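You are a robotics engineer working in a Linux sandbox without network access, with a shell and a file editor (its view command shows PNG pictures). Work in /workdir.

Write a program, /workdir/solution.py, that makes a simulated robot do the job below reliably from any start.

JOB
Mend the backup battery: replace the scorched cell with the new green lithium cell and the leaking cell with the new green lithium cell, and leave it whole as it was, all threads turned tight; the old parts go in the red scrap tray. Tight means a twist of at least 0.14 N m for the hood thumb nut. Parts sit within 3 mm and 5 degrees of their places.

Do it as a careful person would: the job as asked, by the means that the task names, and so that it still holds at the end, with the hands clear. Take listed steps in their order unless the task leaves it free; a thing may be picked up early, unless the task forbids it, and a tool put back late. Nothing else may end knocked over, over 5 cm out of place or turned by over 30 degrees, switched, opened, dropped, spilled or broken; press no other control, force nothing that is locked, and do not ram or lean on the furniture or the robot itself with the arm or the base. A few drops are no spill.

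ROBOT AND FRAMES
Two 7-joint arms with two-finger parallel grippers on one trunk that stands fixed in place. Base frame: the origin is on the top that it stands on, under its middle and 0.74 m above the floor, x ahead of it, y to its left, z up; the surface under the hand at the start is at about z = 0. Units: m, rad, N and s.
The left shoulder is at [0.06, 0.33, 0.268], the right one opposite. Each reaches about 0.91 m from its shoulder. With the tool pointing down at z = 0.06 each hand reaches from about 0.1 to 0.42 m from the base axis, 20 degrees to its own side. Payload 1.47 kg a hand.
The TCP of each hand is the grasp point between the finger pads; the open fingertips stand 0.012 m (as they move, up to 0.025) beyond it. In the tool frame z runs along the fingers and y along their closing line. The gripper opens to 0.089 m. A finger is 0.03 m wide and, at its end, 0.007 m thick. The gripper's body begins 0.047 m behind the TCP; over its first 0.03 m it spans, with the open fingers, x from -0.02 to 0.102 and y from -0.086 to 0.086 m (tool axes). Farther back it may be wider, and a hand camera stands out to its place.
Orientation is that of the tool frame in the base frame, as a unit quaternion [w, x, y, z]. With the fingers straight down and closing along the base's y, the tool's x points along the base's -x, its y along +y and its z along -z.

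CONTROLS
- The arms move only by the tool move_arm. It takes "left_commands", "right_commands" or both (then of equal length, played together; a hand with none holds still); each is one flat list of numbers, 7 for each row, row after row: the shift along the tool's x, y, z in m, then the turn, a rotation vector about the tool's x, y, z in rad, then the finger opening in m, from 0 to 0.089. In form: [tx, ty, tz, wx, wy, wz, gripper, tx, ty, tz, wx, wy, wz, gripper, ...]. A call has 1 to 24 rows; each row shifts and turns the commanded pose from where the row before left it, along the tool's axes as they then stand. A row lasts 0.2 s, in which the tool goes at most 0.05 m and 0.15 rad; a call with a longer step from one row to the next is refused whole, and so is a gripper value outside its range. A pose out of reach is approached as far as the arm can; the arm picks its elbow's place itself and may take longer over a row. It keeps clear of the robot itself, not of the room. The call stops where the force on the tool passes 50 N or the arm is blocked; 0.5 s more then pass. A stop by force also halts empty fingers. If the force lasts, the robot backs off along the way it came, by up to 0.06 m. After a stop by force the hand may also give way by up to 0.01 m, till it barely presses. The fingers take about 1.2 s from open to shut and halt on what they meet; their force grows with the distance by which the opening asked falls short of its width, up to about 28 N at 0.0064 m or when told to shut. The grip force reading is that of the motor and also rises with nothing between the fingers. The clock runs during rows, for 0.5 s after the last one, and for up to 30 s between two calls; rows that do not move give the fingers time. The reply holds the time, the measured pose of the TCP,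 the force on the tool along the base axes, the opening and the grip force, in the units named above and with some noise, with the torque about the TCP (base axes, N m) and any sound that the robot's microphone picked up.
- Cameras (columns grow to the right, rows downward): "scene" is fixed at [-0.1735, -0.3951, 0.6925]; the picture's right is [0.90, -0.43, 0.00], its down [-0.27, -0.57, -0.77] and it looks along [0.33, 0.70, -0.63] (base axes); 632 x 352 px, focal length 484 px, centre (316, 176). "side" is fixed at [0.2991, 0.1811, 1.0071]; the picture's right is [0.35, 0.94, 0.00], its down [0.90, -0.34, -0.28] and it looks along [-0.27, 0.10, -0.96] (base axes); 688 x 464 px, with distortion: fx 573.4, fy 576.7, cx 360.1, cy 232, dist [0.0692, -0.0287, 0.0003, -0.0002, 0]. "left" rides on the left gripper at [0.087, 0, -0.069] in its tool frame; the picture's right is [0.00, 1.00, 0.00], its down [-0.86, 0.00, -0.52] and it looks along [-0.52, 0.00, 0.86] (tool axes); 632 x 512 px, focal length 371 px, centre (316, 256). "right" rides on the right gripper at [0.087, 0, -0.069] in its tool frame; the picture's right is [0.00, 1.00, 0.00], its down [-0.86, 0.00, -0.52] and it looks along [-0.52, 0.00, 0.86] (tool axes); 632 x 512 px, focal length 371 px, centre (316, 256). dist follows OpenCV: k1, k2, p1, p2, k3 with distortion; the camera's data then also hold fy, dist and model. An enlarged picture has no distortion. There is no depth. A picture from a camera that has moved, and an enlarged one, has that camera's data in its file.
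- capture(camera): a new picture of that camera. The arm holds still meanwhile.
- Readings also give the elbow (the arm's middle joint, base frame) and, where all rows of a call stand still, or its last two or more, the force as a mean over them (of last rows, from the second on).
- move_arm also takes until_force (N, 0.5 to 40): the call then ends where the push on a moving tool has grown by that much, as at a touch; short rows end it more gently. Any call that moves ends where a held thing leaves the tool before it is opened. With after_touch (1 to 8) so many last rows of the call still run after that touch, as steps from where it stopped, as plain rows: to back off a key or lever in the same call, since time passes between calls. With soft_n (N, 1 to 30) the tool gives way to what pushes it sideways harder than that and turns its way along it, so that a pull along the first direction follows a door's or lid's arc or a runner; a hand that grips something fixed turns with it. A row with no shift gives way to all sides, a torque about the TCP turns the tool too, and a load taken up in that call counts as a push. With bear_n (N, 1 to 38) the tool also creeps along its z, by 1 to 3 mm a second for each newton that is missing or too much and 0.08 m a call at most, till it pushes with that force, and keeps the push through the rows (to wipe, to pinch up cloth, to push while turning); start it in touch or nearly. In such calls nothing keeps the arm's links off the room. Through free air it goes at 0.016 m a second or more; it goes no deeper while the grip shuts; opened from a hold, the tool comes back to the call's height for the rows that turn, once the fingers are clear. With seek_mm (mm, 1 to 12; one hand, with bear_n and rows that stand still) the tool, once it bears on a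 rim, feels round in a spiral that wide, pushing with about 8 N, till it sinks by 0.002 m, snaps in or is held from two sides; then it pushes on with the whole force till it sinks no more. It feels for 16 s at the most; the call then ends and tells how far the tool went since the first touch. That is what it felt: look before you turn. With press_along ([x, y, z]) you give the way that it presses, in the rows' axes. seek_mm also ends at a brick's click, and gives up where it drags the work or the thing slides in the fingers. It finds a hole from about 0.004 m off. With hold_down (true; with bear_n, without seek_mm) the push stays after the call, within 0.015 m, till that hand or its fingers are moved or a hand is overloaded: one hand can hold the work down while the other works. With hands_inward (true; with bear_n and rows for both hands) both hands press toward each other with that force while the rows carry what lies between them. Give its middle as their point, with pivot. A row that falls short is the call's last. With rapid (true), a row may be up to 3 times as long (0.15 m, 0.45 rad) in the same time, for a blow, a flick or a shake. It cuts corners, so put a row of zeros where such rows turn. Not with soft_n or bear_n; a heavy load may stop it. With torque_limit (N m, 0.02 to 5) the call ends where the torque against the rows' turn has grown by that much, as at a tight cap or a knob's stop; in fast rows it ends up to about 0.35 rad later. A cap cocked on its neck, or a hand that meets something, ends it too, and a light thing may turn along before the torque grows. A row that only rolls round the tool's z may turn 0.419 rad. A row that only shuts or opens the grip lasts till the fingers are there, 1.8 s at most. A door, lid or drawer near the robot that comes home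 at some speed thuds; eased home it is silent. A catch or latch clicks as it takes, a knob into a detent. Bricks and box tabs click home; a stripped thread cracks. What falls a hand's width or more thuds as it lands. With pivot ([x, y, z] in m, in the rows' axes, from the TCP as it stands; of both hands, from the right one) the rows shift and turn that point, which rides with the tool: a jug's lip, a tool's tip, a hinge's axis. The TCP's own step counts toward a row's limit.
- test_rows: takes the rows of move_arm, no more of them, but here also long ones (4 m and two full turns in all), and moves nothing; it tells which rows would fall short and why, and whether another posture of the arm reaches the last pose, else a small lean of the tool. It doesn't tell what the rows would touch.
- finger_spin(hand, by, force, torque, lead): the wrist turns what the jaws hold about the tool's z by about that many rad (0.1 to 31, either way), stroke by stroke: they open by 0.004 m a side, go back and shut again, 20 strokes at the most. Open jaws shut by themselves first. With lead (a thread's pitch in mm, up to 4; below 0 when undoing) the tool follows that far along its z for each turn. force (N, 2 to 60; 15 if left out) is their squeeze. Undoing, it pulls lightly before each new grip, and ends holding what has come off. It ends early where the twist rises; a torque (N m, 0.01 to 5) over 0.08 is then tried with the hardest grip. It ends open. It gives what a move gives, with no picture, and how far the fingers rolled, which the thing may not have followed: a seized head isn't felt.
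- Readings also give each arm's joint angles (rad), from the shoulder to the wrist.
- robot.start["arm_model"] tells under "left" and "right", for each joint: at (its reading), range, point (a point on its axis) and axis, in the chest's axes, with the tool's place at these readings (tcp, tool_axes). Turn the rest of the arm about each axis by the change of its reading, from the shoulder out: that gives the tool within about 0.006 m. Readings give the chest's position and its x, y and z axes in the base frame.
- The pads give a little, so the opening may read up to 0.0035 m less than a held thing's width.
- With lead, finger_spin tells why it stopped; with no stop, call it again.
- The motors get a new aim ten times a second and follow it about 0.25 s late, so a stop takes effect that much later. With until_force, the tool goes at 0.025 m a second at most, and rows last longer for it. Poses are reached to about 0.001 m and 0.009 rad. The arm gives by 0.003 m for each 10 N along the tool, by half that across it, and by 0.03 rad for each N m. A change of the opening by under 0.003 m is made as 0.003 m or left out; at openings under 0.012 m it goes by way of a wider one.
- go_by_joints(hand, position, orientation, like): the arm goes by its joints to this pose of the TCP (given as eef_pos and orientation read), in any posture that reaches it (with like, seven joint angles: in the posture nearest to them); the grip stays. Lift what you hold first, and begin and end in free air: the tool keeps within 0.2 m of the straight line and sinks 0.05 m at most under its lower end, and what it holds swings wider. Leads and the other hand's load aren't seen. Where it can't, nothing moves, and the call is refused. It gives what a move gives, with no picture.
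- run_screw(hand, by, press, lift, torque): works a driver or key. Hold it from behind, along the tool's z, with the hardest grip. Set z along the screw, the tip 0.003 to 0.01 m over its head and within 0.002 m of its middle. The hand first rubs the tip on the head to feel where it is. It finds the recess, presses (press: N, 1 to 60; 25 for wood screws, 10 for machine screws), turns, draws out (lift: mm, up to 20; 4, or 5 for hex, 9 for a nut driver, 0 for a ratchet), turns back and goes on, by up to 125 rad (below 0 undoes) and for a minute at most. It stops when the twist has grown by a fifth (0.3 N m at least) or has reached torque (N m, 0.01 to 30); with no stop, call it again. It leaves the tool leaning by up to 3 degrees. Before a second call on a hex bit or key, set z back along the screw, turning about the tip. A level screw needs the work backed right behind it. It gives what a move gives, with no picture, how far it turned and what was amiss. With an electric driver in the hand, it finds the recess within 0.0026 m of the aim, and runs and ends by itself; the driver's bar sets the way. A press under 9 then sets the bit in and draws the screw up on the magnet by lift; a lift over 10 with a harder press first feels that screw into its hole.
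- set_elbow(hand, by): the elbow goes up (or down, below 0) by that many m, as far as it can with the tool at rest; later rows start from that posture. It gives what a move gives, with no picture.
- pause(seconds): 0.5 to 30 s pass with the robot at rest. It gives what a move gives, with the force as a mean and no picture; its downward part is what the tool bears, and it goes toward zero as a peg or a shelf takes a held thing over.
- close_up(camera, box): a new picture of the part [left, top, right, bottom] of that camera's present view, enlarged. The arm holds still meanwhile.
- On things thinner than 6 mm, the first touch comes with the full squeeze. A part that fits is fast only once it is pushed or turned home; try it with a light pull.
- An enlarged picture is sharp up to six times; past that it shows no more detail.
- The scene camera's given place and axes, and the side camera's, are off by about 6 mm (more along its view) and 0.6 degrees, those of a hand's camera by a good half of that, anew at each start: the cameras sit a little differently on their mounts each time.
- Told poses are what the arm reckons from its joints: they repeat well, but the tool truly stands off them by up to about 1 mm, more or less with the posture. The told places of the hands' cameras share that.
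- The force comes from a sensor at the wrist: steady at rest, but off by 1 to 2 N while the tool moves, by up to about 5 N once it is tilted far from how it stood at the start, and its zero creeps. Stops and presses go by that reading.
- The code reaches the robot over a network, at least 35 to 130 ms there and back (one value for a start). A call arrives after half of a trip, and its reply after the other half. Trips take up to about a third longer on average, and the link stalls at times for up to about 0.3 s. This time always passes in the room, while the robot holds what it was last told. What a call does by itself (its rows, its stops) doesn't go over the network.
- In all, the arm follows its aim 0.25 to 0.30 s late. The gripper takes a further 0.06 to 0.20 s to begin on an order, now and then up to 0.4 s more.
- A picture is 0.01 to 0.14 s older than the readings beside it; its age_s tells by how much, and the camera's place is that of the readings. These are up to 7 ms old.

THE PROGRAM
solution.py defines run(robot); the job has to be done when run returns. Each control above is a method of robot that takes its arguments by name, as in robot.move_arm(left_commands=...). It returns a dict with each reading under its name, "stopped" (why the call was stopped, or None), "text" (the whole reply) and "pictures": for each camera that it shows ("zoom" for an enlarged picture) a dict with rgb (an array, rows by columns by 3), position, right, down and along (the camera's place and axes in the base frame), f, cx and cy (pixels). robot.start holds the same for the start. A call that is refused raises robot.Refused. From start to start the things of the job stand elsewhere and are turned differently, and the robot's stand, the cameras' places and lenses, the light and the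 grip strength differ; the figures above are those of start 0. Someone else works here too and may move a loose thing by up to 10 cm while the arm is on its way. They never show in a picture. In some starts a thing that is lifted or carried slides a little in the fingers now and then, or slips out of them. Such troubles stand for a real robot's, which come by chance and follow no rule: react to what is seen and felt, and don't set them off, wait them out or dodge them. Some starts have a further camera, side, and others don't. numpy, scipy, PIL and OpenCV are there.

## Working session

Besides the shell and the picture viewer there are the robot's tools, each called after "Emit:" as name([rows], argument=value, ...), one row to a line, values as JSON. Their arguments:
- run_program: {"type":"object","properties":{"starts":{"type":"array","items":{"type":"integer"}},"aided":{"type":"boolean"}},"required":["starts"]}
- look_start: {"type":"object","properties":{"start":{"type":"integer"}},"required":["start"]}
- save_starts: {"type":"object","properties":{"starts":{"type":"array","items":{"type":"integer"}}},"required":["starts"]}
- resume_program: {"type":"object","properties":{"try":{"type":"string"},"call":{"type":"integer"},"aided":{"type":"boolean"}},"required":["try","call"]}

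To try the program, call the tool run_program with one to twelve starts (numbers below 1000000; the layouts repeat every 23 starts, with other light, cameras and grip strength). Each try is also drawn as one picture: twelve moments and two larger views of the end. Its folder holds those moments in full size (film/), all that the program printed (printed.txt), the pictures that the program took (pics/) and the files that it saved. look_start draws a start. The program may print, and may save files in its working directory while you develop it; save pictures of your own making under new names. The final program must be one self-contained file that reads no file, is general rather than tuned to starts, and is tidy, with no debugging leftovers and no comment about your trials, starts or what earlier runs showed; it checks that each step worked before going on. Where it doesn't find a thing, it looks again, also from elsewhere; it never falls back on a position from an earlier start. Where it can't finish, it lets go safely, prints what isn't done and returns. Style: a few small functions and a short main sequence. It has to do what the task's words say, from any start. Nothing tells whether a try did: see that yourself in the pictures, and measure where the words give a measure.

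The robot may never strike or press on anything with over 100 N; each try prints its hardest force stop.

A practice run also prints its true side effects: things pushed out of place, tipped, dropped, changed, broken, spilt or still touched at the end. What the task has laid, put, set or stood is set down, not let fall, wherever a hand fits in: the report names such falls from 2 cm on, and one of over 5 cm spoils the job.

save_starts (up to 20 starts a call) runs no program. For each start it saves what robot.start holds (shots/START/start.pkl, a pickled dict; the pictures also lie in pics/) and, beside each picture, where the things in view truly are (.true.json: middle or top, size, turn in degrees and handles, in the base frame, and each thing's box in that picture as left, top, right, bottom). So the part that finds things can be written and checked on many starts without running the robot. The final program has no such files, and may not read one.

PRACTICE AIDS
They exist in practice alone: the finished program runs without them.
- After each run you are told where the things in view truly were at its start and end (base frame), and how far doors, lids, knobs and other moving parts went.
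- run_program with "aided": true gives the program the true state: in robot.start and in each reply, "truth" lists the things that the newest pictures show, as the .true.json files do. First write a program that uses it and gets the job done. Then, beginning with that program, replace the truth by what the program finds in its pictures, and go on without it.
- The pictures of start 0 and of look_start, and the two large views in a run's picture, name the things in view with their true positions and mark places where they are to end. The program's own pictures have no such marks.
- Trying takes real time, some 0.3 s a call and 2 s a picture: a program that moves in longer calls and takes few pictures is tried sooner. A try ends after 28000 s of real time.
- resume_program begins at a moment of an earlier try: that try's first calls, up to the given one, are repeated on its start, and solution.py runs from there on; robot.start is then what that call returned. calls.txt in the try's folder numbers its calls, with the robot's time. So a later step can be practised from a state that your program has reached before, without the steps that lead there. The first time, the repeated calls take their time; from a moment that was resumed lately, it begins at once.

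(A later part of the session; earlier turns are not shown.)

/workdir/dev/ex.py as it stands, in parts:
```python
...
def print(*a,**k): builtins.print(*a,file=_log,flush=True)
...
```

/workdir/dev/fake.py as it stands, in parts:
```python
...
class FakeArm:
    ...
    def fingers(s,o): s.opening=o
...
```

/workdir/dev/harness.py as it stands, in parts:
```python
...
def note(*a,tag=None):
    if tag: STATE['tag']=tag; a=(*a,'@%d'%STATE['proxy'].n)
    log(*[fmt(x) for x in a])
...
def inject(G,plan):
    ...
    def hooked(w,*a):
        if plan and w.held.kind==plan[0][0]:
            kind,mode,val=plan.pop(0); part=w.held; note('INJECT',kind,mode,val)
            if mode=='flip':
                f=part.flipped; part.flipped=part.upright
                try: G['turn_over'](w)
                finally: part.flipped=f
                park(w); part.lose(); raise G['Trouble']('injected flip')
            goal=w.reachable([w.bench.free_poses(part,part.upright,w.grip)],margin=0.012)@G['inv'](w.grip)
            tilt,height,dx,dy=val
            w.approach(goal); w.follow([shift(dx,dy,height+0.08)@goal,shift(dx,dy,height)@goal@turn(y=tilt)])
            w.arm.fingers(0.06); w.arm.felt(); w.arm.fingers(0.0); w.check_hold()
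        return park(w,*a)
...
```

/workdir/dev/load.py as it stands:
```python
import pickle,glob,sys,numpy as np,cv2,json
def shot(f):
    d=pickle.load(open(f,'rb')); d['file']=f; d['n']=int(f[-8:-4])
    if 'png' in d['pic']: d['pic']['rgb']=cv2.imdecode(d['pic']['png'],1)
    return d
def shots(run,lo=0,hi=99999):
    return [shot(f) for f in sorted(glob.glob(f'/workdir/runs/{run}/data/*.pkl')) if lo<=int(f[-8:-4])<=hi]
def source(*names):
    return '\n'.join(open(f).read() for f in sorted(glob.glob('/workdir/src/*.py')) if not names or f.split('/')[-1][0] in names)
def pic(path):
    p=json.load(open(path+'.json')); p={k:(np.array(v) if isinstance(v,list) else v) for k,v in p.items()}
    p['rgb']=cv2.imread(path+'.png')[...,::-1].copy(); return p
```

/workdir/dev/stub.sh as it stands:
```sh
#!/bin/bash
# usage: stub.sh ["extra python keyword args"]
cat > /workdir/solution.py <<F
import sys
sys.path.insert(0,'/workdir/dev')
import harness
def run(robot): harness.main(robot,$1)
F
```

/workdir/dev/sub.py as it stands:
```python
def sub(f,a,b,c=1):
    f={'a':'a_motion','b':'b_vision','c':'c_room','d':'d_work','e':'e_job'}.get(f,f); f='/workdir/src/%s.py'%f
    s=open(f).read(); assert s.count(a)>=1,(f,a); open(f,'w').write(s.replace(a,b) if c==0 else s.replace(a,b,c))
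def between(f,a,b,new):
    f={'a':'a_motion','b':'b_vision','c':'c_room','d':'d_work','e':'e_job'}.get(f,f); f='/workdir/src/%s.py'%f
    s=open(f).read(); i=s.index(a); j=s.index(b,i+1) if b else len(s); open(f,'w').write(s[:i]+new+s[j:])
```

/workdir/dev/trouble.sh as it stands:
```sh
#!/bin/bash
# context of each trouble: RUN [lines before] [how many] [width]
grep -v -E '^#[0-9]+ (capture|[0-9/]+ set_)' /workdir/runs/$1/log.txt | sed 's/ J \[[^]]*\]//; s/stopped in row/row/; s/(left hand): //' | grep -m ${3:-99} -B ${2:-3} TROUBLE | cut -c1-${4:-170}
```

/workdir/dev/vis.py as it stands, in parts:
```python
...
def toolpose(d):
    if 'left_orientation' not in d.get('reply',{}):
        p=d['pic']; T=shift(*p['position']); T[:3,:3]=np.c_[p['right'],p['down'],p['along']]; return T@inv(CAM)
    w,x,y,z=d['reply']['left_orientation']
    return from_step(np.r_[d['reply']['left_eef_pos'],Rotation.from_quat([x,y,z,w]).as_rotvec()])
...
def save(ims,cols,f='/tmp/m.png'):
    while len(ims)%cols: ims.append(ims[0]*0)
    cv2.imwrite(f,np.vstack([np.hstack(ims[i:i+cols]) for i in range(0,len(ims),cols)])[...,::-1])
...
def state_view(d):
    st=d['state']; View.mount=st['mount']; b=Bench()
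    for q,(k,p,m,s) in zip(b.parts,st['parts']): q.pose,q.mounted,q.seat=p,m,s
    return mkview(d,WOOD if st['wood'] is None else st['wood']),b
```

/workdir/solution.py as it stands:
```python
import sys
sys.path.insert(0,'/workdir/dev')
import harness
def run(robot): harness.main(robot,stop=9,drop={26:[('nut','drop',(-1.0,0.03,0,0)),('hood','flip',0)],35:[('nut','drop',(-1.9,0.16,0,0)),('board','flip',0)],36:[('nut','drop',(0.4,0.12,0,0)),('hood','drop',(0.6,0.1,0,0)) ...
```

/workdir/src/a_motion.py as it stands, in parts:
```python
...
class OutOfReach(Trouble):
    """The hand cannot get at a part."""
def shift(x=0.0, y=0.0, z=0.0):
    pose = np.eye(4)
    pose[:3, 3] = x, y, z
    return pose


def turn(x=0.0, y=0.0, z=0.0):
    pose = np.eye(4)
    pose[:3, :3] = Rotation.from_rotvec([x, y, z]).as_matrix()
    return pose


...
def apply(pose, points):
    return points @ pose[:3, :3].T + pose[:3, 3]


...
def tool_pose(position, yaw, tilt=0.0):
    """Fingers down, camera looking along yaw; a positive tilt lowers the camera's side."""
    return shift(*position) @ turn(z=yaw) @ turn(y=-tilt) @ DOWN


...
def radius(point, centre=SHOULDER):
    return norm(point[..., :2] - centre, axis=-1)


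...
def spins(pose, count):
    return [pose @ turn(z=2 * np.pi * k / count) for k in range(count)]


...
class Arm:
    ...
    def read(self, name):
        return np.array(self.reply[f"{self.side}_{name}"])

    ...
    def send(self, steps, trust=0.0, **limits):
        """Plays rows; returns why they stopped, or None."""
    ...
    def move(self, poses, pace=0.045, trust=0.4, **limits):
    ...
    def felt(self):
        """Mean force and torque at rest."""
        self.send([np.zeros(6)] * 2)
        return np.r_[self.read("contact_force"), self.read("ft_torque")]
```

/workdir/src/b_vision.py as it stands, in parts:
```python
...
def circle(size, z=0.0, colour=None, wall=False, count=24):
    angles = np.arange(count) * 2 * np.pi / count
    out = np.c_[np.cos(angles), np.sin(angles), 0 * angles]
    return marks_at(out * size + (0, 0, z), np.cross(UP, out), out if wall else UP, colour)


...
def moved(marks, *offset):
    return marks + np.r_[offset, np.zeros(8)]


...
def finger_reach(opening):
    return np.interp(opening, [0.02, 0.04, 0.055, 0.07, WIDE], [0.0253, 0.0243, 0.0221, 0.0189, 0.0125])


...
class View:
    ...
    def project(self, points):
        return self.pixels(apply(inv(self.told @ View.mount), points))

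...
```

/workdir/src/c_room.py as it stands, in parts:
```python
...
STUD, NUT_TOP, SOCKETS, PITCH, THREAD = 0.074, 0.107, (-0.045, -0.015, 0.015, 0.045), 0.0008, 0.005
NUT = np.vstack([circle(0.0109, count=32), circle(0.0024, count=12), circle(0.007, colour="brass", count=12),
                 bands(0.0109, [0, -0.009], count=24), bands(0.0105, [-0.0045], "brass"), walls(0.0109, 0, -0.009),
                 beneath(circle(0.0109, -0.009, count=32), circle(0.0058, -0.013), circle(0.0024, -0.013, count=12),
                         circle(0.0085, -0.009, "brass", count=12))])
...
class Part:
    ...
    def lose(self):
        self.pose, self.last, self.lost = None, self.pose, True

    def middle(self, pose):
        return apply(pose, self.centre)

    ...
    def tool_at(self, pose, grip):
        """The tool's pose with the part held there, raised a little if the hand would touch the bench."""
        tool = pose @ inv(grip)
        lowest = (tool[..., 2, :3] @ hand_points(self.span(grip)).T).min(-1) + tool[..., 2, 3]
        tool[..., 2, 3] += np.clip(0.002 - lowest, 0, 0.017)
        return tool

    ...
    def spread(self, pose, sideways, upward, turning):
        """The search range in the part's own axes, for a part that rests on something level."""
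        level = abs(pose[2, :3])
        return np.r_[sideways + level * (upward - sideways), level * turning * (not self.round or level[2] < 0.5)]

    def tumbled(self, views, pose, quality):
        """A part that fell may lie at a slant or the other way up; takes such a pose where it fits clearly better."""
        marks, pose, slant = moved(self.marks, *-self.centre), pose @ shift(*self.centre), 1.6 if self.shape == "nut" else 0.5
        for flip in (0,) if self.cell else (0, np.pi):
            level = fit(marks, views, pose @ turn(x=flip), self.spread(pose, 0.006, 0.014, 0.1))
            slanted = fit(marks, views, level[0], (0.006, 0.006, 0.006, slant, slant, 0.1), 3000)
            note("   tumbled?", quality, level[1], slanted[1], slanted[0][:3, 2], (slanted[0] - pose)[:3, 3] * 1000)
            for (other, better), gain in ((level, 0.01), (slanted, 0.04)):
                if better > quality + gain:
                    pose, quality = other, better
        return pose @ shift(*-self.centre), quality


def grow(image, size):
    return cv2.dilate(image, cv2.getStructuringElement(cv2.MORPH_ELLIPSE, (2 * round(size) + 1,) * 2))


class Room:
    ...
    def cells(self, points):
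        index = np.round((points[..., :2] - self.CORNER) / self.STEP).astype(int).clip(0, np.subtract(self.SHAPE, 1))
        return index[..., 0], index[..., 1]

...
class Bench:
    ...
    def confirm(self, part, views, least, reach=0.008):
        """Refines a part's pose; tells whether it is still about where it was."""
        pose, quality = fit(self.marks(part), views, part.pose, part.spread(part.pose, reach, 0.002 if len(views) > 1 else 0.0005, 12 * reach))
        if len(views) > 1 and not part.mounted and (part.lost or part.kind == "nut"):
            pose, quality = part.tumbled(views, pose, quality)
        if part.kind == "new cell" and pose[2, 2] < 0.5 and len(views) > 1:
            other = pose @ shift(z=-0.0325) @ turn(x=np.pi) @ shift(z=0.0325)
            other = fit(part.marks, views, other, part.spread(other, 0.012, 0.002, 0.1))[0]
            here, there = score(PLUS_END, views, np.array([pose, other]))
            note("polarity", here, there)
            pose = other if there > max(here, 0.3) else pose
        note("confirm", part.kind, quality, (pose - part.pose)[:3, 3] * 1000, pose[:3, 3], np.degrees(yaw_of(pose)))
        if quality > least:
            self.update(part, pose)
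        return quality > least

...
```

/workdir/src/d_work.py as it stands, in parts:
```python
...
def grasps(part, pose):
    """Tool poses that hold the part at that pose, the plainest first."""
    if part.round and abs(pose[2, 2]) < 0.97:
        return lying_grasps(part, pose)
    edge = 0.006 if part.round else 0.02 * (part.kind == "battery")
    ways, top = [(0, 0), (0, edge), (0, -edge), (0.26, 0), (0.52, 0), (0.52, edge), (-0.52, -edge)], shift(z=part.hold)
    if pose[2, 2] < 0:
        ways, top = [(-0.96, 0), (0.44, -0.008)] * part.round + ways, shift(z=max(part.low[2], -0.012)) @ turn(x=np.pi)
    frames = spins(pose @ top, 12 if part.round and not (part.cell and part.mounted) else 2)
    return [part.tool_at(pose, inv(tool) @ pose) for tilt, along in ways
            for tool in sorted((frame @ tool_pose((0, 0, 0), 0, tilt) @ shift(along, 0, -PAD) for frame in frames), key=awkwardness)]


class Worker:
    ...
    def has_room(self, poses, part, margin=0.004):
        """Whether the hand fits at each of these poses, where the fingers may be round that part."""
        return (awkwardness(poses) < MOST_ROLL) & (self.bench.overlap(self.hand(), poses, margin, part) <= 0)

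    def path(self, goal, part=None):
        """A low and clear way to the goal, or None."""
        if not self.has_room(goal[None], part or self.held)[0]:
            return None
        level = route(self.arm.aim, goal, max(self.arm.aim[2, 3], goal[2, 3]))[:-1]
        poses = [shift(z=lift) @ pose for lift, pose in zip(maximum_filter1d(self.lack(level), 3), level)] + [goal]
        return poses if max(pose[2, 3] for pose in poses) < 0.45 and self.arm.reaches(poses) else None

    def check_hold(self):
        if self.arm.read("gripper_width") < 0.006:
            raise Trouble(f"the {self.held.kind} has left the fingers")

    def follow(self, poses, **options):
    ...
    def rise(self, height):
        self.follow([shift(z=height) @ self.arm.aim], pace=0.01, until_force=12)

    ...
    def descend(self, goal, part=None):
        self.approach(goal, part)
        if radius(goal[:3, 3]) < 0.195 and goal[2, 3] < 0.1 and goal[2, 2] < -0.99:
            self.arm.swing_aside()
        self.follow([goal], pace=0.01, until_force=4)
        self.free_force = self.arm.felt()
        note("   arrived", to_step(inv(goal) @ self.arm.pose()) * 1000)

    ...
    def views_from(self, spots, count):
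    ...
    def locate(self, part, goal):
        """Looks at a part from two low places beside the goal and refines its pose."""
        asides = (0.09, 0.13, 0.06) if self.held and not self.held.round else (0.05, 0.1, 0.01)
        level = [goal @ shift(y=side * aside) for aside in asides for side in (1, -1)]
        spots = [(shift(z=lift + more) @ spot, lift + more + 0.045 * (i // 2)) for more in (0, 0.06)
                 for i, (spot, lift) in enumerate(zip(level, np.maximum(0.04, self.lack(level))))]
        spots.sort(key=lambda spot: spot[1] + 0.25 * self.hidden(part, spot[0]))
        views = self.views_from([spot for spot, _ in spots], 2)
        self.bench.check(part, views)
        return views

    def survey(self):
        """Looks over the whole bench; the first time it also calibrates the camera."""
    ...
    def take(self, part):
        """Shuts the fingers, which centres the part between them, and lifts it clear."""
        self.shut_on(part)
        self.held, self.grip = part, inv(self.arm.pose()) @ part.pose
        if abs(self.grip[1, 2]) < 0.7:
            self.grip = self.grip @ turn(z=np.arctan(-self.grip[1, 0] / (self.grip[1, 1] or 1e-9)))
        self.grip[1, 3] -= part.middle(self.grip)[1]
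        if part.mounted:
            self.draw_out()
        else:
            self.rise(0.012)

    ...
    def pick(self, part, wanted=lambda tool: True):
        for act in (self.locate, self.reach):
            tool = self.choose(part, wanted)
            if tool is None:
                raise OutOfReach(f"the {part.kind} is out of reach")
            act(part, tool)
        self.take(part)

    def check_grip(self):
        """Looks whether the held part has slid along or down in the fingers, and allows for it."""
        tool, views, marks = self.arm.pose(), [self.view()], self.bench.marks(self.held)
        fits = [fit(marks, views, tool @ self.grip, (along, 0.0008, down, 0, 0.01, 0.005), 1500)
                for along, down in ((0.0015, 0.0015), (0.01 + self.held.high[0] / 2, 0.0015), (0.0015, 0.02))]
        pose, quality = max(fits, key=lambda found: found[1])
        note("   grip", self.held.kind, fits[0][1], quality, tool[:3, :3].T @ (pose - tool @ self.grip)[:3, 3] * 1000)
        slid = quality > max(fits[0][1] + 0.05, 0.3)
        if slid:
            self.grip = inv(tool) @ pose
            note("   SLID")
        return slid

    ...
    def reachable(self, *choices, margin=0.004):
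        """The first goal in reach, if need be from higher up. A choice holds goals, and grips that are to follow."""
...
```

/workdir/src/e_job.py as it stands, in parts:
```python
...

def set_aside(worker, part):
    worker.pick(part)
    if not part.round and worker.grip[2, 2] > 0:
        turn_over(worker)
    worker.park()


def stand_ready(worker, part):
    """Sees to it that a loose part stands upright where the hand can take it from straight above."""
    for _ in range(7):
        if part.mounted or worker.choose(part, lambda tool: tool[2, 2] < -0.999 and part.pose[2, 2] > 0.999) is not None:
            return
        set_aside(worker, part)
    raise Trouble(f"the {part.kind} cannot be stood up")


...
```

View /tmp/m.png

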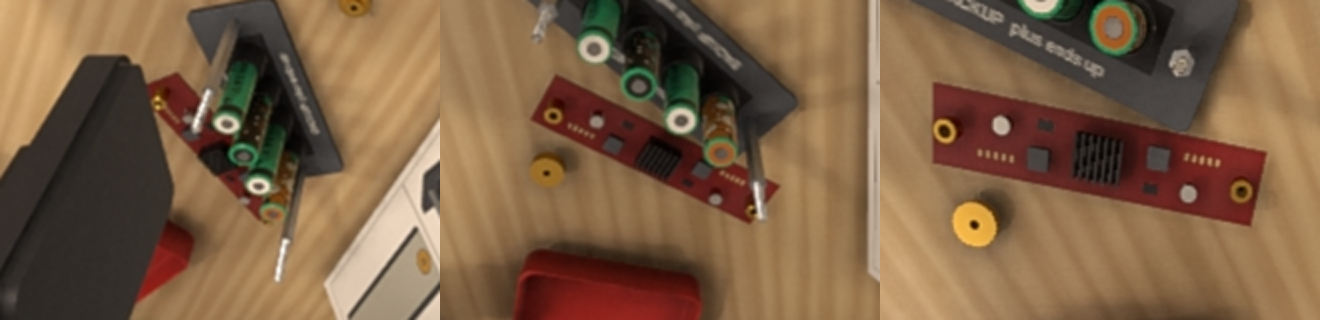

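```bash
cd /workdir; cat > /tmp/e7.py <<'EOF'
from sub import *
sub('c','circle(0.0109, count=32), circle(0.0024, count=12)','circle(0.0109, count=32), circle(0.0024, count=32)')
sub('c','circle(0.0058, -0.013), circle(0.0024, -0.013, count=12)','circle(0.0058, -0.013, count=12), circle(0.0024, -0.013, count=32)')
between('c','    def tumbled(self','def grow','''    def tumbled(self, views, pose):
        """A part that fell may lie at a slant or the other way up; takes such a pose where it fits clearly better."""
        def refit(guess, spread):
            found, quality = fit(marks, views, guess, spread, 2000)
            note("   tumbled?", quality, found[:3, 2], apply(found, marks[:, :3])[:, 2].min() * 1000)
            return found, quality + 20 * min(0, apply(found, marks[:, :3])[:, 2].min() + 0.001)

        marks, slant = moved(self.marks, *-self.centre), 1.6 if self.shape == "nut" else 0.5
        pose, best = pose @ shift(*self.centre), -1
        for flip in (0,) if self.cell else (0, np.pi):
            level = refit(pose @ turn(x=flip), self.spread(pose, 0.006, 0.014, 0.1))
            for (other, quality), gain in ((level, 0), (refit(level[0], (0.006, 0.006, 0.006, slant, slant, 0.1)), 0.04)):
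                if quality > best + gain:
                    pose, best = other, quality
        return pose @ shift(*-self.centre), best


''')
sub('c','''        if len(views) > 1 and not part.mounted and (part.lost or part.kind == "nut"):
            pose, quality = part.tumbled(views, pose, quality)
''','''        if len(views) > 1 and part.lost and part.entry and not part.mounted:
            pose, quality = part.tumbled(views, pose)
''')
sub('d','''        spots = [(shift(z=lift + more) @ spot,''','''        if part.lost and part.entry and not part.mounted:
            level = sorted(spins(tool_pose(part.middle(part.pose) + (0, 0, 0.02), 0), 5), key=awkwardness)[:4] + level
        spots = [(shift(z=lift + more) @ spot,''')
sub('d','views = self.views_from([spot for spot, _ in spots], 2)','views = self.views_from([spot for spot, _ in spots], 2 + (len(level) > 6))')
sub('d','''    return [part.tool_at(pose, inv(tool) @ pose) for tilt, along in ways
''','''    crosswise = spins(pose @ top @ shift(z=0.002) @ turn(z=np.pi / 2), 2) * (part.kind == "board" and pose[2, 2] > 0)
    return [part.tool_at(pose, inv(tool) @ pose) for frames in (frames, crosswise) for tilt, along in ways
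''')
sub('d','''        if abs(self.grip[1, 2]) < 0.7:
            self.grip = self.grip @ turn(z=np.arctan(-self.grip[1, 0] / (self.grip[1, 1] or 1e-9)))
''','''        if abs(self.grip[1, 2]) < 0.7:
            askew, step = np.arctan2(-self.grip[1, 0], self.grip[1, 1]), np.pi if part.round else np.pi / 2
            self.grip = self.grip @ turn(z=askew - step * round(askew / step))
''')
sub('e','''def set_aside(worker, part):
    worker.pick(part)
    if not''','''def drag(worker, part):
    """Draws a low part out of a tight spot, with the shut fingertips pressed on its top."""
    def cost(step):
        blocked = heights[bench.room.cells(body + np.linspace(0, step, 5)[:, None])] > body[:, 2].min() + 0.004
        return crowding[bench.room.cells(top + step)] + blocked.mean() + max(0, abs(radius(top + step) - 0.32) - 0.06)

    arm, bench, body = worker.arm, worker.bench, apply(part.pose, part.body)
    top, heights = np.r_[part.middle(part.pose)[:2], body[:, 2].max()], bench.heights(part)
    crowding = cv2.GaussianBlur(heights.clip(0, 0.1), (0, 0), 10)
    tools = [shift(*top) @ frame @ tool_pose((0, 0, 0.008), 0, tilt) @ shift(z=-finger_reach(0))
             for tilt in (0, 0.28, -0.28) for frame in spins(np.eye(4), 12)]
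    arm.opening = 0.0
    for step, tool in itertools.product(sorted(circle(0.05, count=16)[:, :3], key=cost)[:3], tools):
        way = np.array([shift(*place) @ tool for place in np.linspace(0, step, 5)])
        if not part.mounted and top[2] < 0.045 and worker.has_room(way, part).all() and worker.path(tool, part):
            arm.fingers(0.0)
            worker.descend(tool, part)
            press = {"bear_n": 4, "press_along": (-tool[2, :3]).tolist()}
            arm.send([np.zeros(6)] * 6, 1.0, **press)
            arm.move([shift(*step) @ arm.aim], 0.004, 1.0, **press)
            worker.rise(0.04)
            part.lose()
            return worker.survey()
    raise OutOfReach(f"the {part.kind} is out of reach")


def set_aside(worker, part):
    try:
        worker.pick(part)
    except OutOfReach:
        return drag(worker, part)
    if not''')
sub('e','for _ in range(7):','for _ in range(10):')
EOF
PYTHONPATH=dev python3 /tmp/e7.py; python3 - <<'EOF'
import sys; sys.path.insert(0,'/workdir/dev')
import os; os.chdir('/workdir/dev')
from fake import *
for a in (0.1,3.0,-3.0,1.5,-1.7):
  for k in ('nut','board'):
    g=inv(tool_pose((0,0,0),a)); askew=np.arctan2(-g[1,0],g[1,1]); step=np.pi if k=='nut' else np.pi/2
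    print(a,k,(g@turn(z=askew-step*round(askew/step)))[1,:3].round(3), (g@turn(z=np.arctan(-g[1,0]/g[1,1])))[1,:3].round(3))
EOF
```

```text
0.1 nut [-0.  1.  0.] [-0.  1.  0.]
0.1 board [-0.  1.  0.] [-0.  1.  0.]
3.0 nut [-0. -1.  0.] [ 0. -1.  0.]
3.0 board [-0. -1.  0.] [ 0. -1.  0.]
-3.0 nut [ 0. -1.  0.] [-0. -1.  0.]
-3.0 board [ 0. -1.  0.] [-0. -1.  0.]
1.5 nut [-0.  1.  0.] [-0.  1.  0.]
1.5 board [-1. -0.  0.] [-0.  1.  0.]
-1.7 nut [-0. -1.  0.] [-0. -1.  0.]
-1.7 board [1. 0. 0.] [-0. -1.  0.]
```

```bash
cd /workdir; cat > /tmp/e8.py <<'EOF'
from sub import *
sub('d','''        fits = [fit(marks, views, tool @ self.grip, (along, 0.0008, down, 0, 0.01, 0.005), 1500)
''','''        axes = abs(self.grip[:3, :3]).T
        fits = [fit(marks, views, tool @ self.grip, np.r_[axes @ (along, 0.0008, down), axes @ (0, 0.01, 0.005)], 1500)
''')
s=open('/workdir/dev/harness.py').read()
s=s.replace("""            goal=w.reachable(""","""            if mode=='beside':
                B=w.bench.battery.pose; d,h,tilt=val; up=shift(z=0.02)@w.arm.aim; off=min((B[:3,1]*d,-B[:3,1]*d),key=lambda o:G['radius'](B[:3,3]+o))
                if d<0: off=-off
                g=shift(*off)@up; g[2,3]=max(g[2,3],0.15); g2=g.copy(); g2[2,3]=h
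                w.follow([up,g,g2@turn(y=tilt)]); w.arm.fingers(part.width+0.012); w.arm.felt(); w.arm.move([g]); w.arm.fingers(0.0); w.check_hold()
            goal=w.reachable(""")
open('/workdir/dev/harness.py','w').write(s)
EOF
PYTHONPATH=dev python3 /tmp/e8.py; dev/stub.sh "stop=9,drop={26:[('nut','beside',(0.046,0.11,0)),('hood','flip',0)],35:[('nut','drop',(-1.9,0.16,0,0)),('board','flip',0)],36:[('nut','drop',(0.4,0.12,0,0)),('hood','beside',(0.066,0.11,0)),('board','beside',(-0.06,0.1,0))],47:[('hood','drop',(0.4,0.12,0,0))]}"
```

```text
(no output)
```

Emit:
run_program(starts=[26,35,36,47,76], aided=true)

```text
start 26: the program ran to its end; ended at 818 s after 566 calls; force stops 0; side effects: none; picture: runs/034_start26/film.png
truly, at the start (base frame, m): backup battery base middle [0.317, 0.258, 0.054], turned -94.0 degrees; green lithium cell middle [0.321, 0.303, 0.043], turned -94.0 degrees; green lithium cell middle [0.186, 0.469, 0.039], turned -100.0 degrees; green lithium cell middle [0.316, 0.243, 0.043], turned -94.0 degrees; green lithium cell middle [0.234, 0.374, 0.033], turned -132.0 degrees; red contact board middle [0.317, 0.258, 0.083], turned -94.0 degrees; grey battery hood middle [0.317, 0.258, 0.082], turned -94.0 degrees; hood thumb nut middle [0.323, 0.332, 0.1], turned -94.0 degrees; hood thumb nut middle [0.312, 0.184, 0.1], turned -94.0 degrees; scorched cell middle [0.319, 0.273, 0.043], turned -94.0 degrees; leaking cell middle [0.314, 0.213, 0.043], turned -94.0 degrees; red scrap tray top [0.247, 0.013, 0.004], turned 128.0 degrees; blue cloth middle [0.43, 0.525, 0.022], its own corners [[0.35, 0.564, 0.009], [0.375, 0.535, 0.001], [0.477, 0.426, 0.001], [0.423, 0.607, 0.006]], 21% lying open;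 battery leaflet middle [0.48, 0.21, 0.133], turned -89.0 degrees; red scrap tray middle [0.247, 0.013, 0.014], turned -52.0 degrees; new cell holder middle [0.181, 0.445, 0.01], turned -100.0 degrees
truly, at the end (base frame, m): backup battery base middle [0.318, 0.259, 0.054], turned -94.0 degrees; green lithium cell middle [0.321, 0.304, 0.043], turned -94.0 degrees; green lithium cell middle [0.186, 0.469, 0.039], turned -100.0 degrees; green lithium cell middle [0.316, 0.244, 0.043], turned -94.0 degrees; green lithium cell middle [0.234, 0.374, 0.033], turned -132.0 degrees; red contact board middle [0.318, 0.259, 0.083], turned -94.0 degrees; grey battery hood middle [0.318, 0.259, 0.083], turned -94.0 degrees; hood thumb nut middle [0.249, 0.342, 0.007], turned 69.0 degrees; hood thumb nut middle [0.312, 0.185, 0.1], turned -94.0 degrees; scorched cell middle [0.319, 0.274, 0.043], turned -94.0 degrees; leaking cell middle [0.314, 0.214, 0.043], turned -94.0 degrees; red scrap tray top [0.247, 0.013, 0.004], turned 128.0 degrees; folded teal t-shirt middle [0.293, -0.411, 0.031], turned -89.0 degrees; six pole terminal middle [0.188, 0.302, 0.011], turned -92.0 degrees; folded teal t-shirt middle [0.301, -0.406, 0.01], turned -91.0 degrees; new cell holder middle [0.181, 0.445, 0.01], turned -100.0 degrees
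take off nut: the nut has left the fingers
take off nut: the nut is out of reach
take off nut: the nut is not between the fingers
take off nut: the nut is out of reach
take off nut: the nut is out of reach
take off nut: the nut is out of reach
take off nut: the nut is not between the fingers
take off nut: the nut is not between the fingers
Not done: 'take off nut' and the steps after it.

start 35: the program ran to its end; ended at 1233 s after 768 calls; force stops 0; side effects: none; picture: runs/034_start35/film.png
truly, at the start (base frame, m): backup battery base middle [0.272, 0.179, 0.054], turned -110.0 degrees; green lithium cell middle [0.287, 0.221, 0.043], turned -110.0 degrees; green lithium cell middle [0.158, 0.46, 0.039], turned 12.0 degrees; green lithium cell middle [0.266, 0.165, 0.043], turned -110.0 degrees; green lithium cell middle [0.237, 0.467, 0.033], turned -37.0 degrees; red contact board middle [0.272, 0.179, 0.083], turned -110.0 degrees; grey battery hood middle [0.272, 0.179, 0.082], turned -110.0 degrees; hood thumb nut middle [0.297, 0.248, 0.1], turned -110.0 degrees; hood thumb nut middle [0.246, 0.11, 0.1], turned -110.0 degrees; scorched cell middle [0.277, 0.193, 0.043], turned -110.0 degrees; leaking cell middle [0.256, 0.137, 0.043], turned -110.0 degrees; red scrap tray top [0.224, -0.002, 0.004], turned 82.0 degrees; battery leaflet middle [0.51, 0.18, 0.133], turned -90.0 degrees; teal t-shirt middle [0.479, -0.183, 0.035], its own corners (two of the hem, then the upper outer ends) [[0.56, -0.188, 0.002], [0.484, -0.206, 0.001], [0.463, -0.085, 0.001], [0.54, -0.256, 0.003]], the middle of its top edge [0.387, -0.131, 0.002], 17% lying open; blue cloth middle [0.431, 0.525, 0.022], its own corners [[0.35, 0.564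, 0.009], [0.375, 0.534, 0.001], [0.477, 0.426, 0.001], [0.423, 0.607, 0.006]], 21% lying open; red scrap tray middle [0.224, -0.002, 0.014], turned -98.0 degrees
truly, at the end (base frame, m): backup battery base middle [0.271, 0.179, 0.054], turned -110.0 degrees; green lithium cell middle [0.287, 0.221, 0.043], turned -110.0 degrees; green lithium cell middle [0.158, 0.46, 0.039], turned 12.0 degrees; green lithium cell middle [0.266, 0.165, 0.043], turned -110.0 degrees; green lithium cell middle [0.237, 0.467, 0.033], turned -37.0 degrees; red contact board middle [0.271, 0.179, 0.083], turned -110.0 degrees; grey battery hood middle [0.116, 0.136, 0.012], turned -110.0 degrees; hood thumb nut middle [0.177, 0.569, 0.007], turned -150.0 degrees; hood thumb nut middle [0.331, 0.076, 0.007], turned 63.0 degrees; scorched cell middle [0.276, 0.193, 0.043], turned -110.0 degrees; leaking cell middle [0.256, 0.136, 0.043], turned -110.0 degrees; red scrap tray top [0.224, -0.002, 0.004], turned 82.0 degrees; folded teal t-shirt middle [0.293, -0.411, 0.031], turned -89.0 degrees; relay box middle [0.228, -0.198, 0.013], turned -90.0 degrees; folded teal t-shirt middle [0.301, -0.406, 0.01], turned -91.0 degrees; red scrap tray middle [0.224, -0.002, 0.014], turned -98.0 degrees
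take off nut: the nut has left the fingers
take off board: can't multiply sequence by non-int of type 'numpy.bool'
take off board: can't multiply sequence by non-int of type 'numpy.bool'
take off board: can't multiply sequence by non-int of type 'numpy.bool'
take off board: can't multiply sequence by non-int of type 'numpy.bool'
take off board: can't multiply sequence by non-int of type 'numpy.bool'
take off board: can't multiply sequence by non-int of type 'numpy.bool'
take off board: can't multiply sequence by non-int of type 'numpy.bool'
take off board: can't multiply sequence by non-int of type 'numpy.bool'
Not done: 'take off board' and the steps after it.

start 36: the program ran to its end; ended at 1165 s after 697 calls; force stops 0; side effects: none; picture: runs/034_start36/film.png
truly, at the start (base frame, m): backup battery base middle [0.272, 0.181, 0.054], turned -53.0 degrees; green lithium cell middle [0.245, 0.217, 0.043], turned -53.0 degrees; green lithium cell middle [0.224, 0.42, 0.033], turned 68.0 degrees; green lithium cell middle [0.281, 0.169, 0.043], turned -53.0 degrees; green lithium cell middle [0.145, 0.495, 0.033], turned 104.0 degrees; red contact board middle [0.272, 0.181, 0.083], turned -53.0 degrees; grey battery hood middle [0.272, 0.181, 0.082], turned -53.0 degrees; hood thumb nut middle [0.227, 0.24, 0.1], turned -53.0 degrees; hood thumb nut middle [0.316, 0.121, 0.1], turned -53.0 degrees; scorched cell middle [0.263, 0.193, 0.043], turned -53.0 degrees; leaking cell middle [0.299, 0.145, 0.043], turned -53.0 degrees; red scrap tray top [0.189, -0.031, 0.004], turned 68.0 degrees; blue cloth middle [0.43, 0.525, 0.022], its own corners [[0.35, 0.565, 0.009], [0.375, 0.535, 0.001], [0.477, 0.426, 0.001], [0.423, 0.607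, 0.006]], 21% lying open; battery leaflet middle [0.491, 0.188, 0.133], turned -92.0 degrees; new cell holder middle [0.156, 0.394, 0.01], turned -100.0 degrees; six pole terminal middle [0.188, 0.302, 0.011], turned -92.0 degrees
truly, at the end (base frame, m): backup battery base middle [0.272, 0.181, 0.054], turned -53.0 degrees; green lithium cell middle [0.245, 0.217, 0.043], turned -53.0 degrees; green lithium cell middle [0.224, 0.42, 0.033], turned 68.0 degrees; green lithium cell middle [0.281, 0.169, 0.043], turned -53.0 degrees; green lithium cell middle [0.145, 0.495, 0.033], turned 104.0 degrees; red contact board middle [0.272, 0.181, 0.083], turned -53.0 degrees; grey battery hood middle [0.233, 0.152, 0.016], turned -57.0 degrees; hood thumb nut middle [0.296, 0.292, 0.007], turned -163.0 degrees; hood thumb nut middle [0.201, 0.593, 0.007], turned -7.0 degrees; scorched cell middle [0.263, 0.193, 0.043], turned -53.0 degrees; leaking cell middle [0.299, 0.145, 0.043], turned -53.0 degrees; red scrap tray top [0.189, -0.031, 0.004], turned 68.0 degrees; folded teal t-shirt middle [0.293, -0.411, 0.031], turned -89.0 degrees; relay box middle [0.228, -0.198, 0.013], turned -90.0 degrees; folded teal t-shirt middle [0.301, -0.406, 0.01], turned -91.0 degrees; red scrap tray middle [0.189, -0.031, 0.014], turned -112.0 degrees
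take off nut: the nut has left the fingers
take off hood: the hood has left the fingers
take off hood: the hood is out of reach
take off hood: the hood is out of reach
take off hood: the hood is out of reach
take off hood: the hood is out of reach
take off hood: the hood is out of reach
take off hood: the hood is out of reach
take off hood: the hood is out of reach
Not done: 'take off hood' and the steps after it.

start 47: the program ran to its end; ended at 663 s after 561 calls; force stops 0; side effects: none; picture: runs/034_start47/film.png
truly, at the start (base frame, m): backup battery base middle [0.28, 0.077, 0.054], turned -66.0 degrees; green lithium cell middle [0.261, 0.118, 0.043], turned -66.0 degrees; green lithium cell middle [0.235, 0.388, 0.033], turned -23.0 degrees; green lithium cell middle [0.286, 0.064, 0.043], turned -66.0 degrees; green lithium cell middle [0.182, 0.297, 0.039], turned -64.0 degrees; red contact board middle [0.28, 0.077, 0.083], turned -66.0 degrees; grey battery hood middle [0.28, 0.077, 0.082], turned -66.0 degrees; hood thumb nut middle [0.249, 0.145, 0.1], turned -66.0 degrees; hood thumb nut middle [0.31, 0.01, 0.1], turned -66.0 degrees; scorched cell middle [0.274, 0.091, 0.043], turned -66.0 degrees; leaking cell middle [0.298, 0.036, 0.043], turned -66.0 degrees; red scrap tray top [0.264, -0.127, 0.004], turned 97.0 degrees; battery leaflet middle [0.493, 0.104, 0.133], turned -89.0 degrees; blue cloth middle [0.431, 0.425, 0.022], its own corners [[0.35, 0.464, 0.009], [0.375, 0.434, 0.001], [0.477, 0.326, 0.001], [0.423, 0.507, 0.006]], 21% lying open; teal t-shirt middle [0.479, -0.283, 0.035], its own corners (two of the hem, then the upper outer ends) [[0.56, -0.288, 0.002], [0.484, -0.306, 0.001], [0.463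, -0.185, 0.001], [0.54, -0.356, 0.003]], the middle of its top edge [0.387, -0.231, 0.002], 17% lying open; new cell holder middle [0.171, 0.319, 0.01], turned -64.0 degrees
truly, at the end (base frame, m): backup battery base middle [0.28, 0.077, 0.054], turned -66.0 degrees; green lithium cell middle [0.262, 0.118, 0.043], turned -66.0 degrees; green lithium cell middle [0.235, 0.388, 0.033], turned -23.0 degrees; green lithium cell middle [0.286, 0.063, 0.043], turned -66.0 degrees; green lithium cell middle [0.285, 0.244, 0.033], turned -87.0 degrees; red contact board middle [0.28, 0.077, 0.083], turned -66.0 degrees; grey battery hood middle [0.101, -0.099, 0.012], turned -73.0 degrees; hood thumb nut middle [0.152, 0.1, 0.007], turned 91.0 degrees; hood thumb nut middle [0.2, -0.019, 0.007], turned 144.0 degrees; scorched cell middle [0.274, 0.091, 0.043], turned -66.0 degrees; leaking cell middle [0.299, 0.036, 0.043], turned -66.0 degrees; red scrap tray top [0.264, -0.127, 0.004], turned 97.0 degrees; purple gel jar middle [0.048, -0.198, 0.023], turned -11.0 degrees; folded teal t-shirt middle [0.293, -0.511, 0.031], turned -89.0 degrees; folded teal t-shirt middle [0.301, -0.506, 0.01], turned -91.0 degrees; red scrap tray middle [0.264, -0.127, 0.014], turned -83.0 degrees
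take off hood: the hood has left the fingers
take off hood: there is no clear way down
take off hood: there is no place for the hood
take off hood: there is no place for the hood
take off hood: there is no place for the hood
take off hood: there is no place for the hood
take off hood: there is no place for the hood
take off hood: there is no place for the hood
Not done: 'take off hood' and the steps after it.

start 76: the program ran to its end; ended at 1088 s after 704 calls; force stops 0; side effects: none; picture: runs/034_start76/film.png
truly, at the start (base frame, m): backup battery base middle [0.313, 0.306, 0.054], turned -95.0 degrees; green lithium cell middle [0.316, 0.351, 0.043], turned -95.0 degrees; green lithium cell middle [0.259, 0.429, 0.009], turned 127.0 degrees; green lithium cell middle [0.312, 0.291, 0.043], turned -95.0 degrees; green lithium cell middle [0.139, 0.492, 0.033], turned 23.0 degrees; red contact board middle [0.313, 0.306, 0.083], turned -95.0 degrees; grey battery hood middle [0.313, 0.306, 0.082], turned -95.0 degrees; hood thumb nut middle [0.319, 0.38, 0.1], turned -95.0 degrees; hood thumb nut middle [0.307, 0.232, 0.1], turned -95.0 degrees; scorched cell middle [0.314, 0.321, 0.043], turned -95.0 degrees; leaking cell middle [0.309, 0.261, 0.043], turned -95.0 degrees; battery leaflet middle [0.5, 0.192, 0.133], turned -94.0 degrees; blue cloth middle [0.43, 0.525, 0.022], its own corners [[0.35, 0.565, 0.009], [0.375, 0.535, 0.001], [0.477, 0.426, 0.001], [0.423, 0.607, 0.006]], 21% lying open; teal t-shirt middle [0.479, -0.183, 0.035], its own corners (two of the hem, then the upper outer ends) [[0.56, -0.187, 0.002], [0.484, -0.206, 0.001], [0.463, -0.084, 0.001], [0.54, -0.256, 0.003]], the middle of its top edge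 [0.387, -0.13, 0.002], 17% lying open; new cell holder middle [0.198, 0.42, 0.01], turned -92.0 degrees; red scrap tray middle [0.247, 0.032, 0.014], turned 161.0 degrees
truly, at the end (base frame, m): backup battery base middle [0.313, 0.306, 0.054], turned -95.0 degrees; green lithium cell middle [0.316, 0.35, 0.043], turned -95.0 degrees; green lithium cell middle [0.248, 0.568, 0.033], turned -68.0 degrees; green lithium cell middle [0.312, 0.291, 0.043], turned -95.0 degrees; green lithium cell middle [0.139, 0.492, 0.033], turned 23.0 degrees; red contact board middle [0.312, 0.306, 0.083], turned -94.0 degrees; grey battery hood middle [0.14, 0.1, 0.012], turned -117.0 degrees; hood thumb nut middle [0.297, 0.472, 0.007], turned 123.0 degrees; hood thumb nut middle [0.332, 0.16, 0.007], turned 46.0 degrees; scorched cell middle [0.314, 0.32, 0.043], turned -95.0 degrees; leaking cell middle [0.309, 0.261, 0.043], turned -95.0 degrees; red scrap tray top [0.247, 0.032, 0.004], turned -19.0 degrees; folded teal t-shirt middle [0.293, -0.411, 0.031], turned -89.0 degrees; relay box middle [0.228, -0.198, 0.013], turned -90.0 degrees; folded teal t-shirt middle [0.301, -0.406, 0.01], turned -91.0 degrees; red scrap tray middle [0.247, 0.032, 0.014], turned 161.0 degrees
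take off board: can't multiply sequence by non-int of type 'numpy.bool'
take off board: can't multiply sequence by non-int of type 'numpy.bool'
take off board: can't multiply sequence by non-int of type 'numpy.bool'
take off board: can't multiply sequence by non-int of type 'numpy.bool'
take off board: can't multiply sequence by non-int of type 'numpy.bool'
take off board: can't multiply sequence by non-int of type 'numpy.bool'
take off board: can't multiply sequence by non-int of type 'numpy.bool'
take off board: can't multiply sequence by non-int of type 'numpy.bool'
Not done: 'take off board' and the steps after it.
```

```bash
cd /workdir; PYTHONPATH=dev python3 -c "
from sub import *
sub('d','''    crosswise = spins(pose @ top @ shift(z=0.002) @ turn(z=np.pi / 2), 2) * (part.kind == \"board\" and pose[2, 2] > 0)
''','''    crosswise = spins(pose @ top @ shift(z=0.002) @ turn(z=np.pi / 2), 2) if part.kind == \"board\" and pose[2, 2] > 0 else []
''')"; F='^#[0-9]+ ([0-9/]+ (move|set_)|capture)|confirm (tray|holder|new|batt)|arrived|in seat|  grip|tumbled|tests failed'; awk '/INJECT nut/,0' runs/034_start26/log.txt | grep -v -E "$F" | cut -c1-110 | head -24; grep bear_n runs/034_start26/log.txt | cut -c1-170 | head -4; echo; awk '/INJECT hood/,0' runs/034_start47/log.txt | grep -v -E "${F}|confirm nut" | cut -c1-110 | head -9;  dev/trouble.sh 034_start47 4 2 200 | tail -5; echo;  awk '/INJECT hood/,0' runs/034_start36/log.txt | grep -v -E "${F}|confirm nut" | cut -c1-110 | head -6; grep -c bear_n runs/034_start76/log.txt;  for s in 35 36; do awk '/INJECT nut/,/===== take off nut 0/' runs/034_start$s/log.txt | grep -E "confirm nut" | cut -c1-110; done
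```

```text
INJECT nut beside (0.046, 0.11, 0)
TROUBLE the nut has left the fingers 
===== take off nut 1 @242
find nut 0.471 (249 343 0 up-1.0: 0.47) (252 346 8 up0.0: 0.35) (247 340 8 up0.0: 0.36) (251 343 23 up1.0: 0.3
confirm nut 0.471 [0.0000 0.0000 0.0000] [0.2494 0.3426 0.0000] 1.668
TROUBLE the nut is out of reach 
===== take off nut 2 @279
confirm nut 0.467 [-0.0323 -0.1099 0.1839] [0.2493 0.3425 0.0002] 1.668
confirm nut 0.668 [0.2202 0.0074 0.1633] [0.2496 0.3425 0.0004] 1.668
#333 492/561 go_b l 0 {'position': [0.24640643038555865, 0.34770055521152593, 0.1302792404270172]} p [0.2462, 
   between 0.150
TROUBLE the nut is not between the fingers 
===== take off nut 3 @336
confirm nut 0.455 [0.0196 0.0938 -0.5871] [0.2496 0.3426 -0.0002] 1.668
TROUBLE the nut is out of reach 
===== take off nut 4 @374
confirm nut 0.457 [-0.0112 -0.1489 0.3035] [0.2496 0.3424 0.0001] 1.668
TROUBLE the nut is out of reach 
===== take off nut 5 @411
confirm nut 0.461 [-0.0325 0.1555 0.0970] [0.2495 0.3426 0.0002] 1.668
TROUBLE the nut is out of reach 
===== take off nut 6 @450
confirm nut 0.475 [-0.0096 0.0313 -0.2082] [0.2495 0.3426 -0.0000] 1.668
confirm nut 0.681 [-0.0194 -0.3526 0.6411] [0.2495 0.3422 0.0006] 1.668

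INJECT hood drop (0.4, 0.12, 0, 0)
TROUBLE the hood has left the fingers 
===== take off hood 1 @457
find hood 0.465 (103 -95 1 up-1.0: 0.47) (414 241 2 up-1.0: 0.24) (414 225 6 up-1.0: 0.26) (419 -20 -1 up-1.0:
confirm hood 0.524 [-0.0943 0.0308 -0.0067] [0.1031 -0.0954 0.0014] -64.010
confirm hood 0.714 [-0.54 0.17 -2.10] [0.1025 -0.0953 -0.0007] -64.048
   between 0.767
TROUBLE there is no clear way down 
===== take off hood 2 @521
   arrived [-0.17 -0.28 -0.27 -1.70 1.06 2.11]
   between 0.767
#520 608/680 move l 1  p [0.1027, -0.095, 0.0257] F [0.0, 0.1, -0.2] Tz 0.02 w 0.052 
#521 609/680 move l 2 {'until_force': 12} p [0.1033, -0.0951, 0.038] F [1.0, 0.2, -1.0] Tz -0.07 w 0.052 
TROUBLE there is no clear way down 

INJECT hood beside (0.066, 0.11, 0)
TROUBLE the hood has left the fingers 
===== take off hood 1 @432
find hood 0.296 (440 56 -3 up-1.0: 0.20) (442 59 26 up1.0: 0.21) (403 92 8 up-1.0: 0.21) (411 59 -3 up-1.0: 0.
confirm hood 0.369 [0.17 0.21 -1.00] [0.4116 0.0596 -0.0040] -92.241
TROUBLE the hood is out of reach 
2
confirm nut 0.608 [-0.0464 0.0474 -0.0206] [0.3495 0.4516 0.0003] -114.228
confirm nut 0.753 [-0.1747 0.0661 0.0417] [0.3493 0.4517 0.0003] -114.228
confirm nut 0.737 [-0.20 -0.80 0.50] [0.3317 0.3389 0.0005] 95.821
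confirm nut 0.767 [0.1208 0.1107 -0.3567] [0.3318 0.3391 0.0001] 95.821
confirm nut 0.737 [-1.13 -0.64 0.48] [0.2170 0.5798 0.0115] 7.382
confirm nut 0.691 [0.93 -0.23 -0.52] [0.2179 0.5796 0.0110] 7.057
confirm nut 0.742 [0.2924 0.0456 -0.2361] [0.1819 0.5692 0.0108] 7.484
confirm nut 0.674 [0.0665 -0.2078 -0.2816] [0.1819 0.5690 0.0105] 7.364
confirm nut 0.444 [8.11 -0.34 -0.50] [0.1727 0.5677 0.0125] -172.636
confirm nut 0.620 [0.0000 0.0000 0.0000] [0.3668 -0.0009 0.0000] -29.599
confirm nut 0.757 [0.1794 0.0795 -0.1744] [0.3670 -0.0008 -0.0001] -29.599
confirm nut 0.752 [-0.5542 -0.0613 0.4892] [0.2002 0.5922 0.0005] 0.484
confirm nut 0.727 [0.14 0.48 12.35] [0.2003 0.5927 0.0128] -179.516
confirm nut 0.659 [2.27 0.93 -0.05] [0.2033 0.5939 0.0130] -157.042
```

```bash
cd /workdir/dev; grep -n -B12 "confirm nut 0.727" ../runs/034_start36/log.txt | grep -E "tumbled|capture" | cut -c1-90; cat > /tmp/v3.py <<'EOF'
import sys; sys.path.insert(0,'/workdir/dev')
from vis import *
ims=[]
def crop(d,P,s=200,k=1):
    v,b=state_view(d); px=v.project(np.array(P)); im=cv2.resize(cv2.getRectSubPix(v.rgb,(s,s),tuple(map(float,px))),(240,240),interpolation=cv2.INTER_AREA); cv2.putText(im,str(d['n']),(2,14),0,0.5,(255,255,255)); ims.append(im)
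crop(shots('034_start26',333,336)[-1],(0.249,0.342,0.007),480)
for d in [d for d in shots('034_start36',270,330) if norm(toolpose(d)[:2,3]-(0.2,0.593))<0.06][-8:-2]: crop(d,(0.2,0.593,0.007),120)
for d in [d for d in shots('034_start36',432,470) if (abs(state_view(d)[0].project(np.array([0.233,0.152,0.016]))-(316,230))<(250,200)).all()][:3]: crop(d,(0.233,0.152,0.016),260)
save(ims,5)
EOF
python3 /tmp/v3.py
```

```text
262-#262 capture
265-#266 capture
268-#270 capture
269-   tumbled? 0.719 [0.00 0.00 -1.00] 1.378
270-   tumbled? 0.720 [0.00 -0.01 -1.00] 1.283
271-   tumbled? 0.727 [-0.00 -0.00 1.00] -0.156
272-   tumbled? 0.729 [0.00 0.01 1.00] -0.045
```

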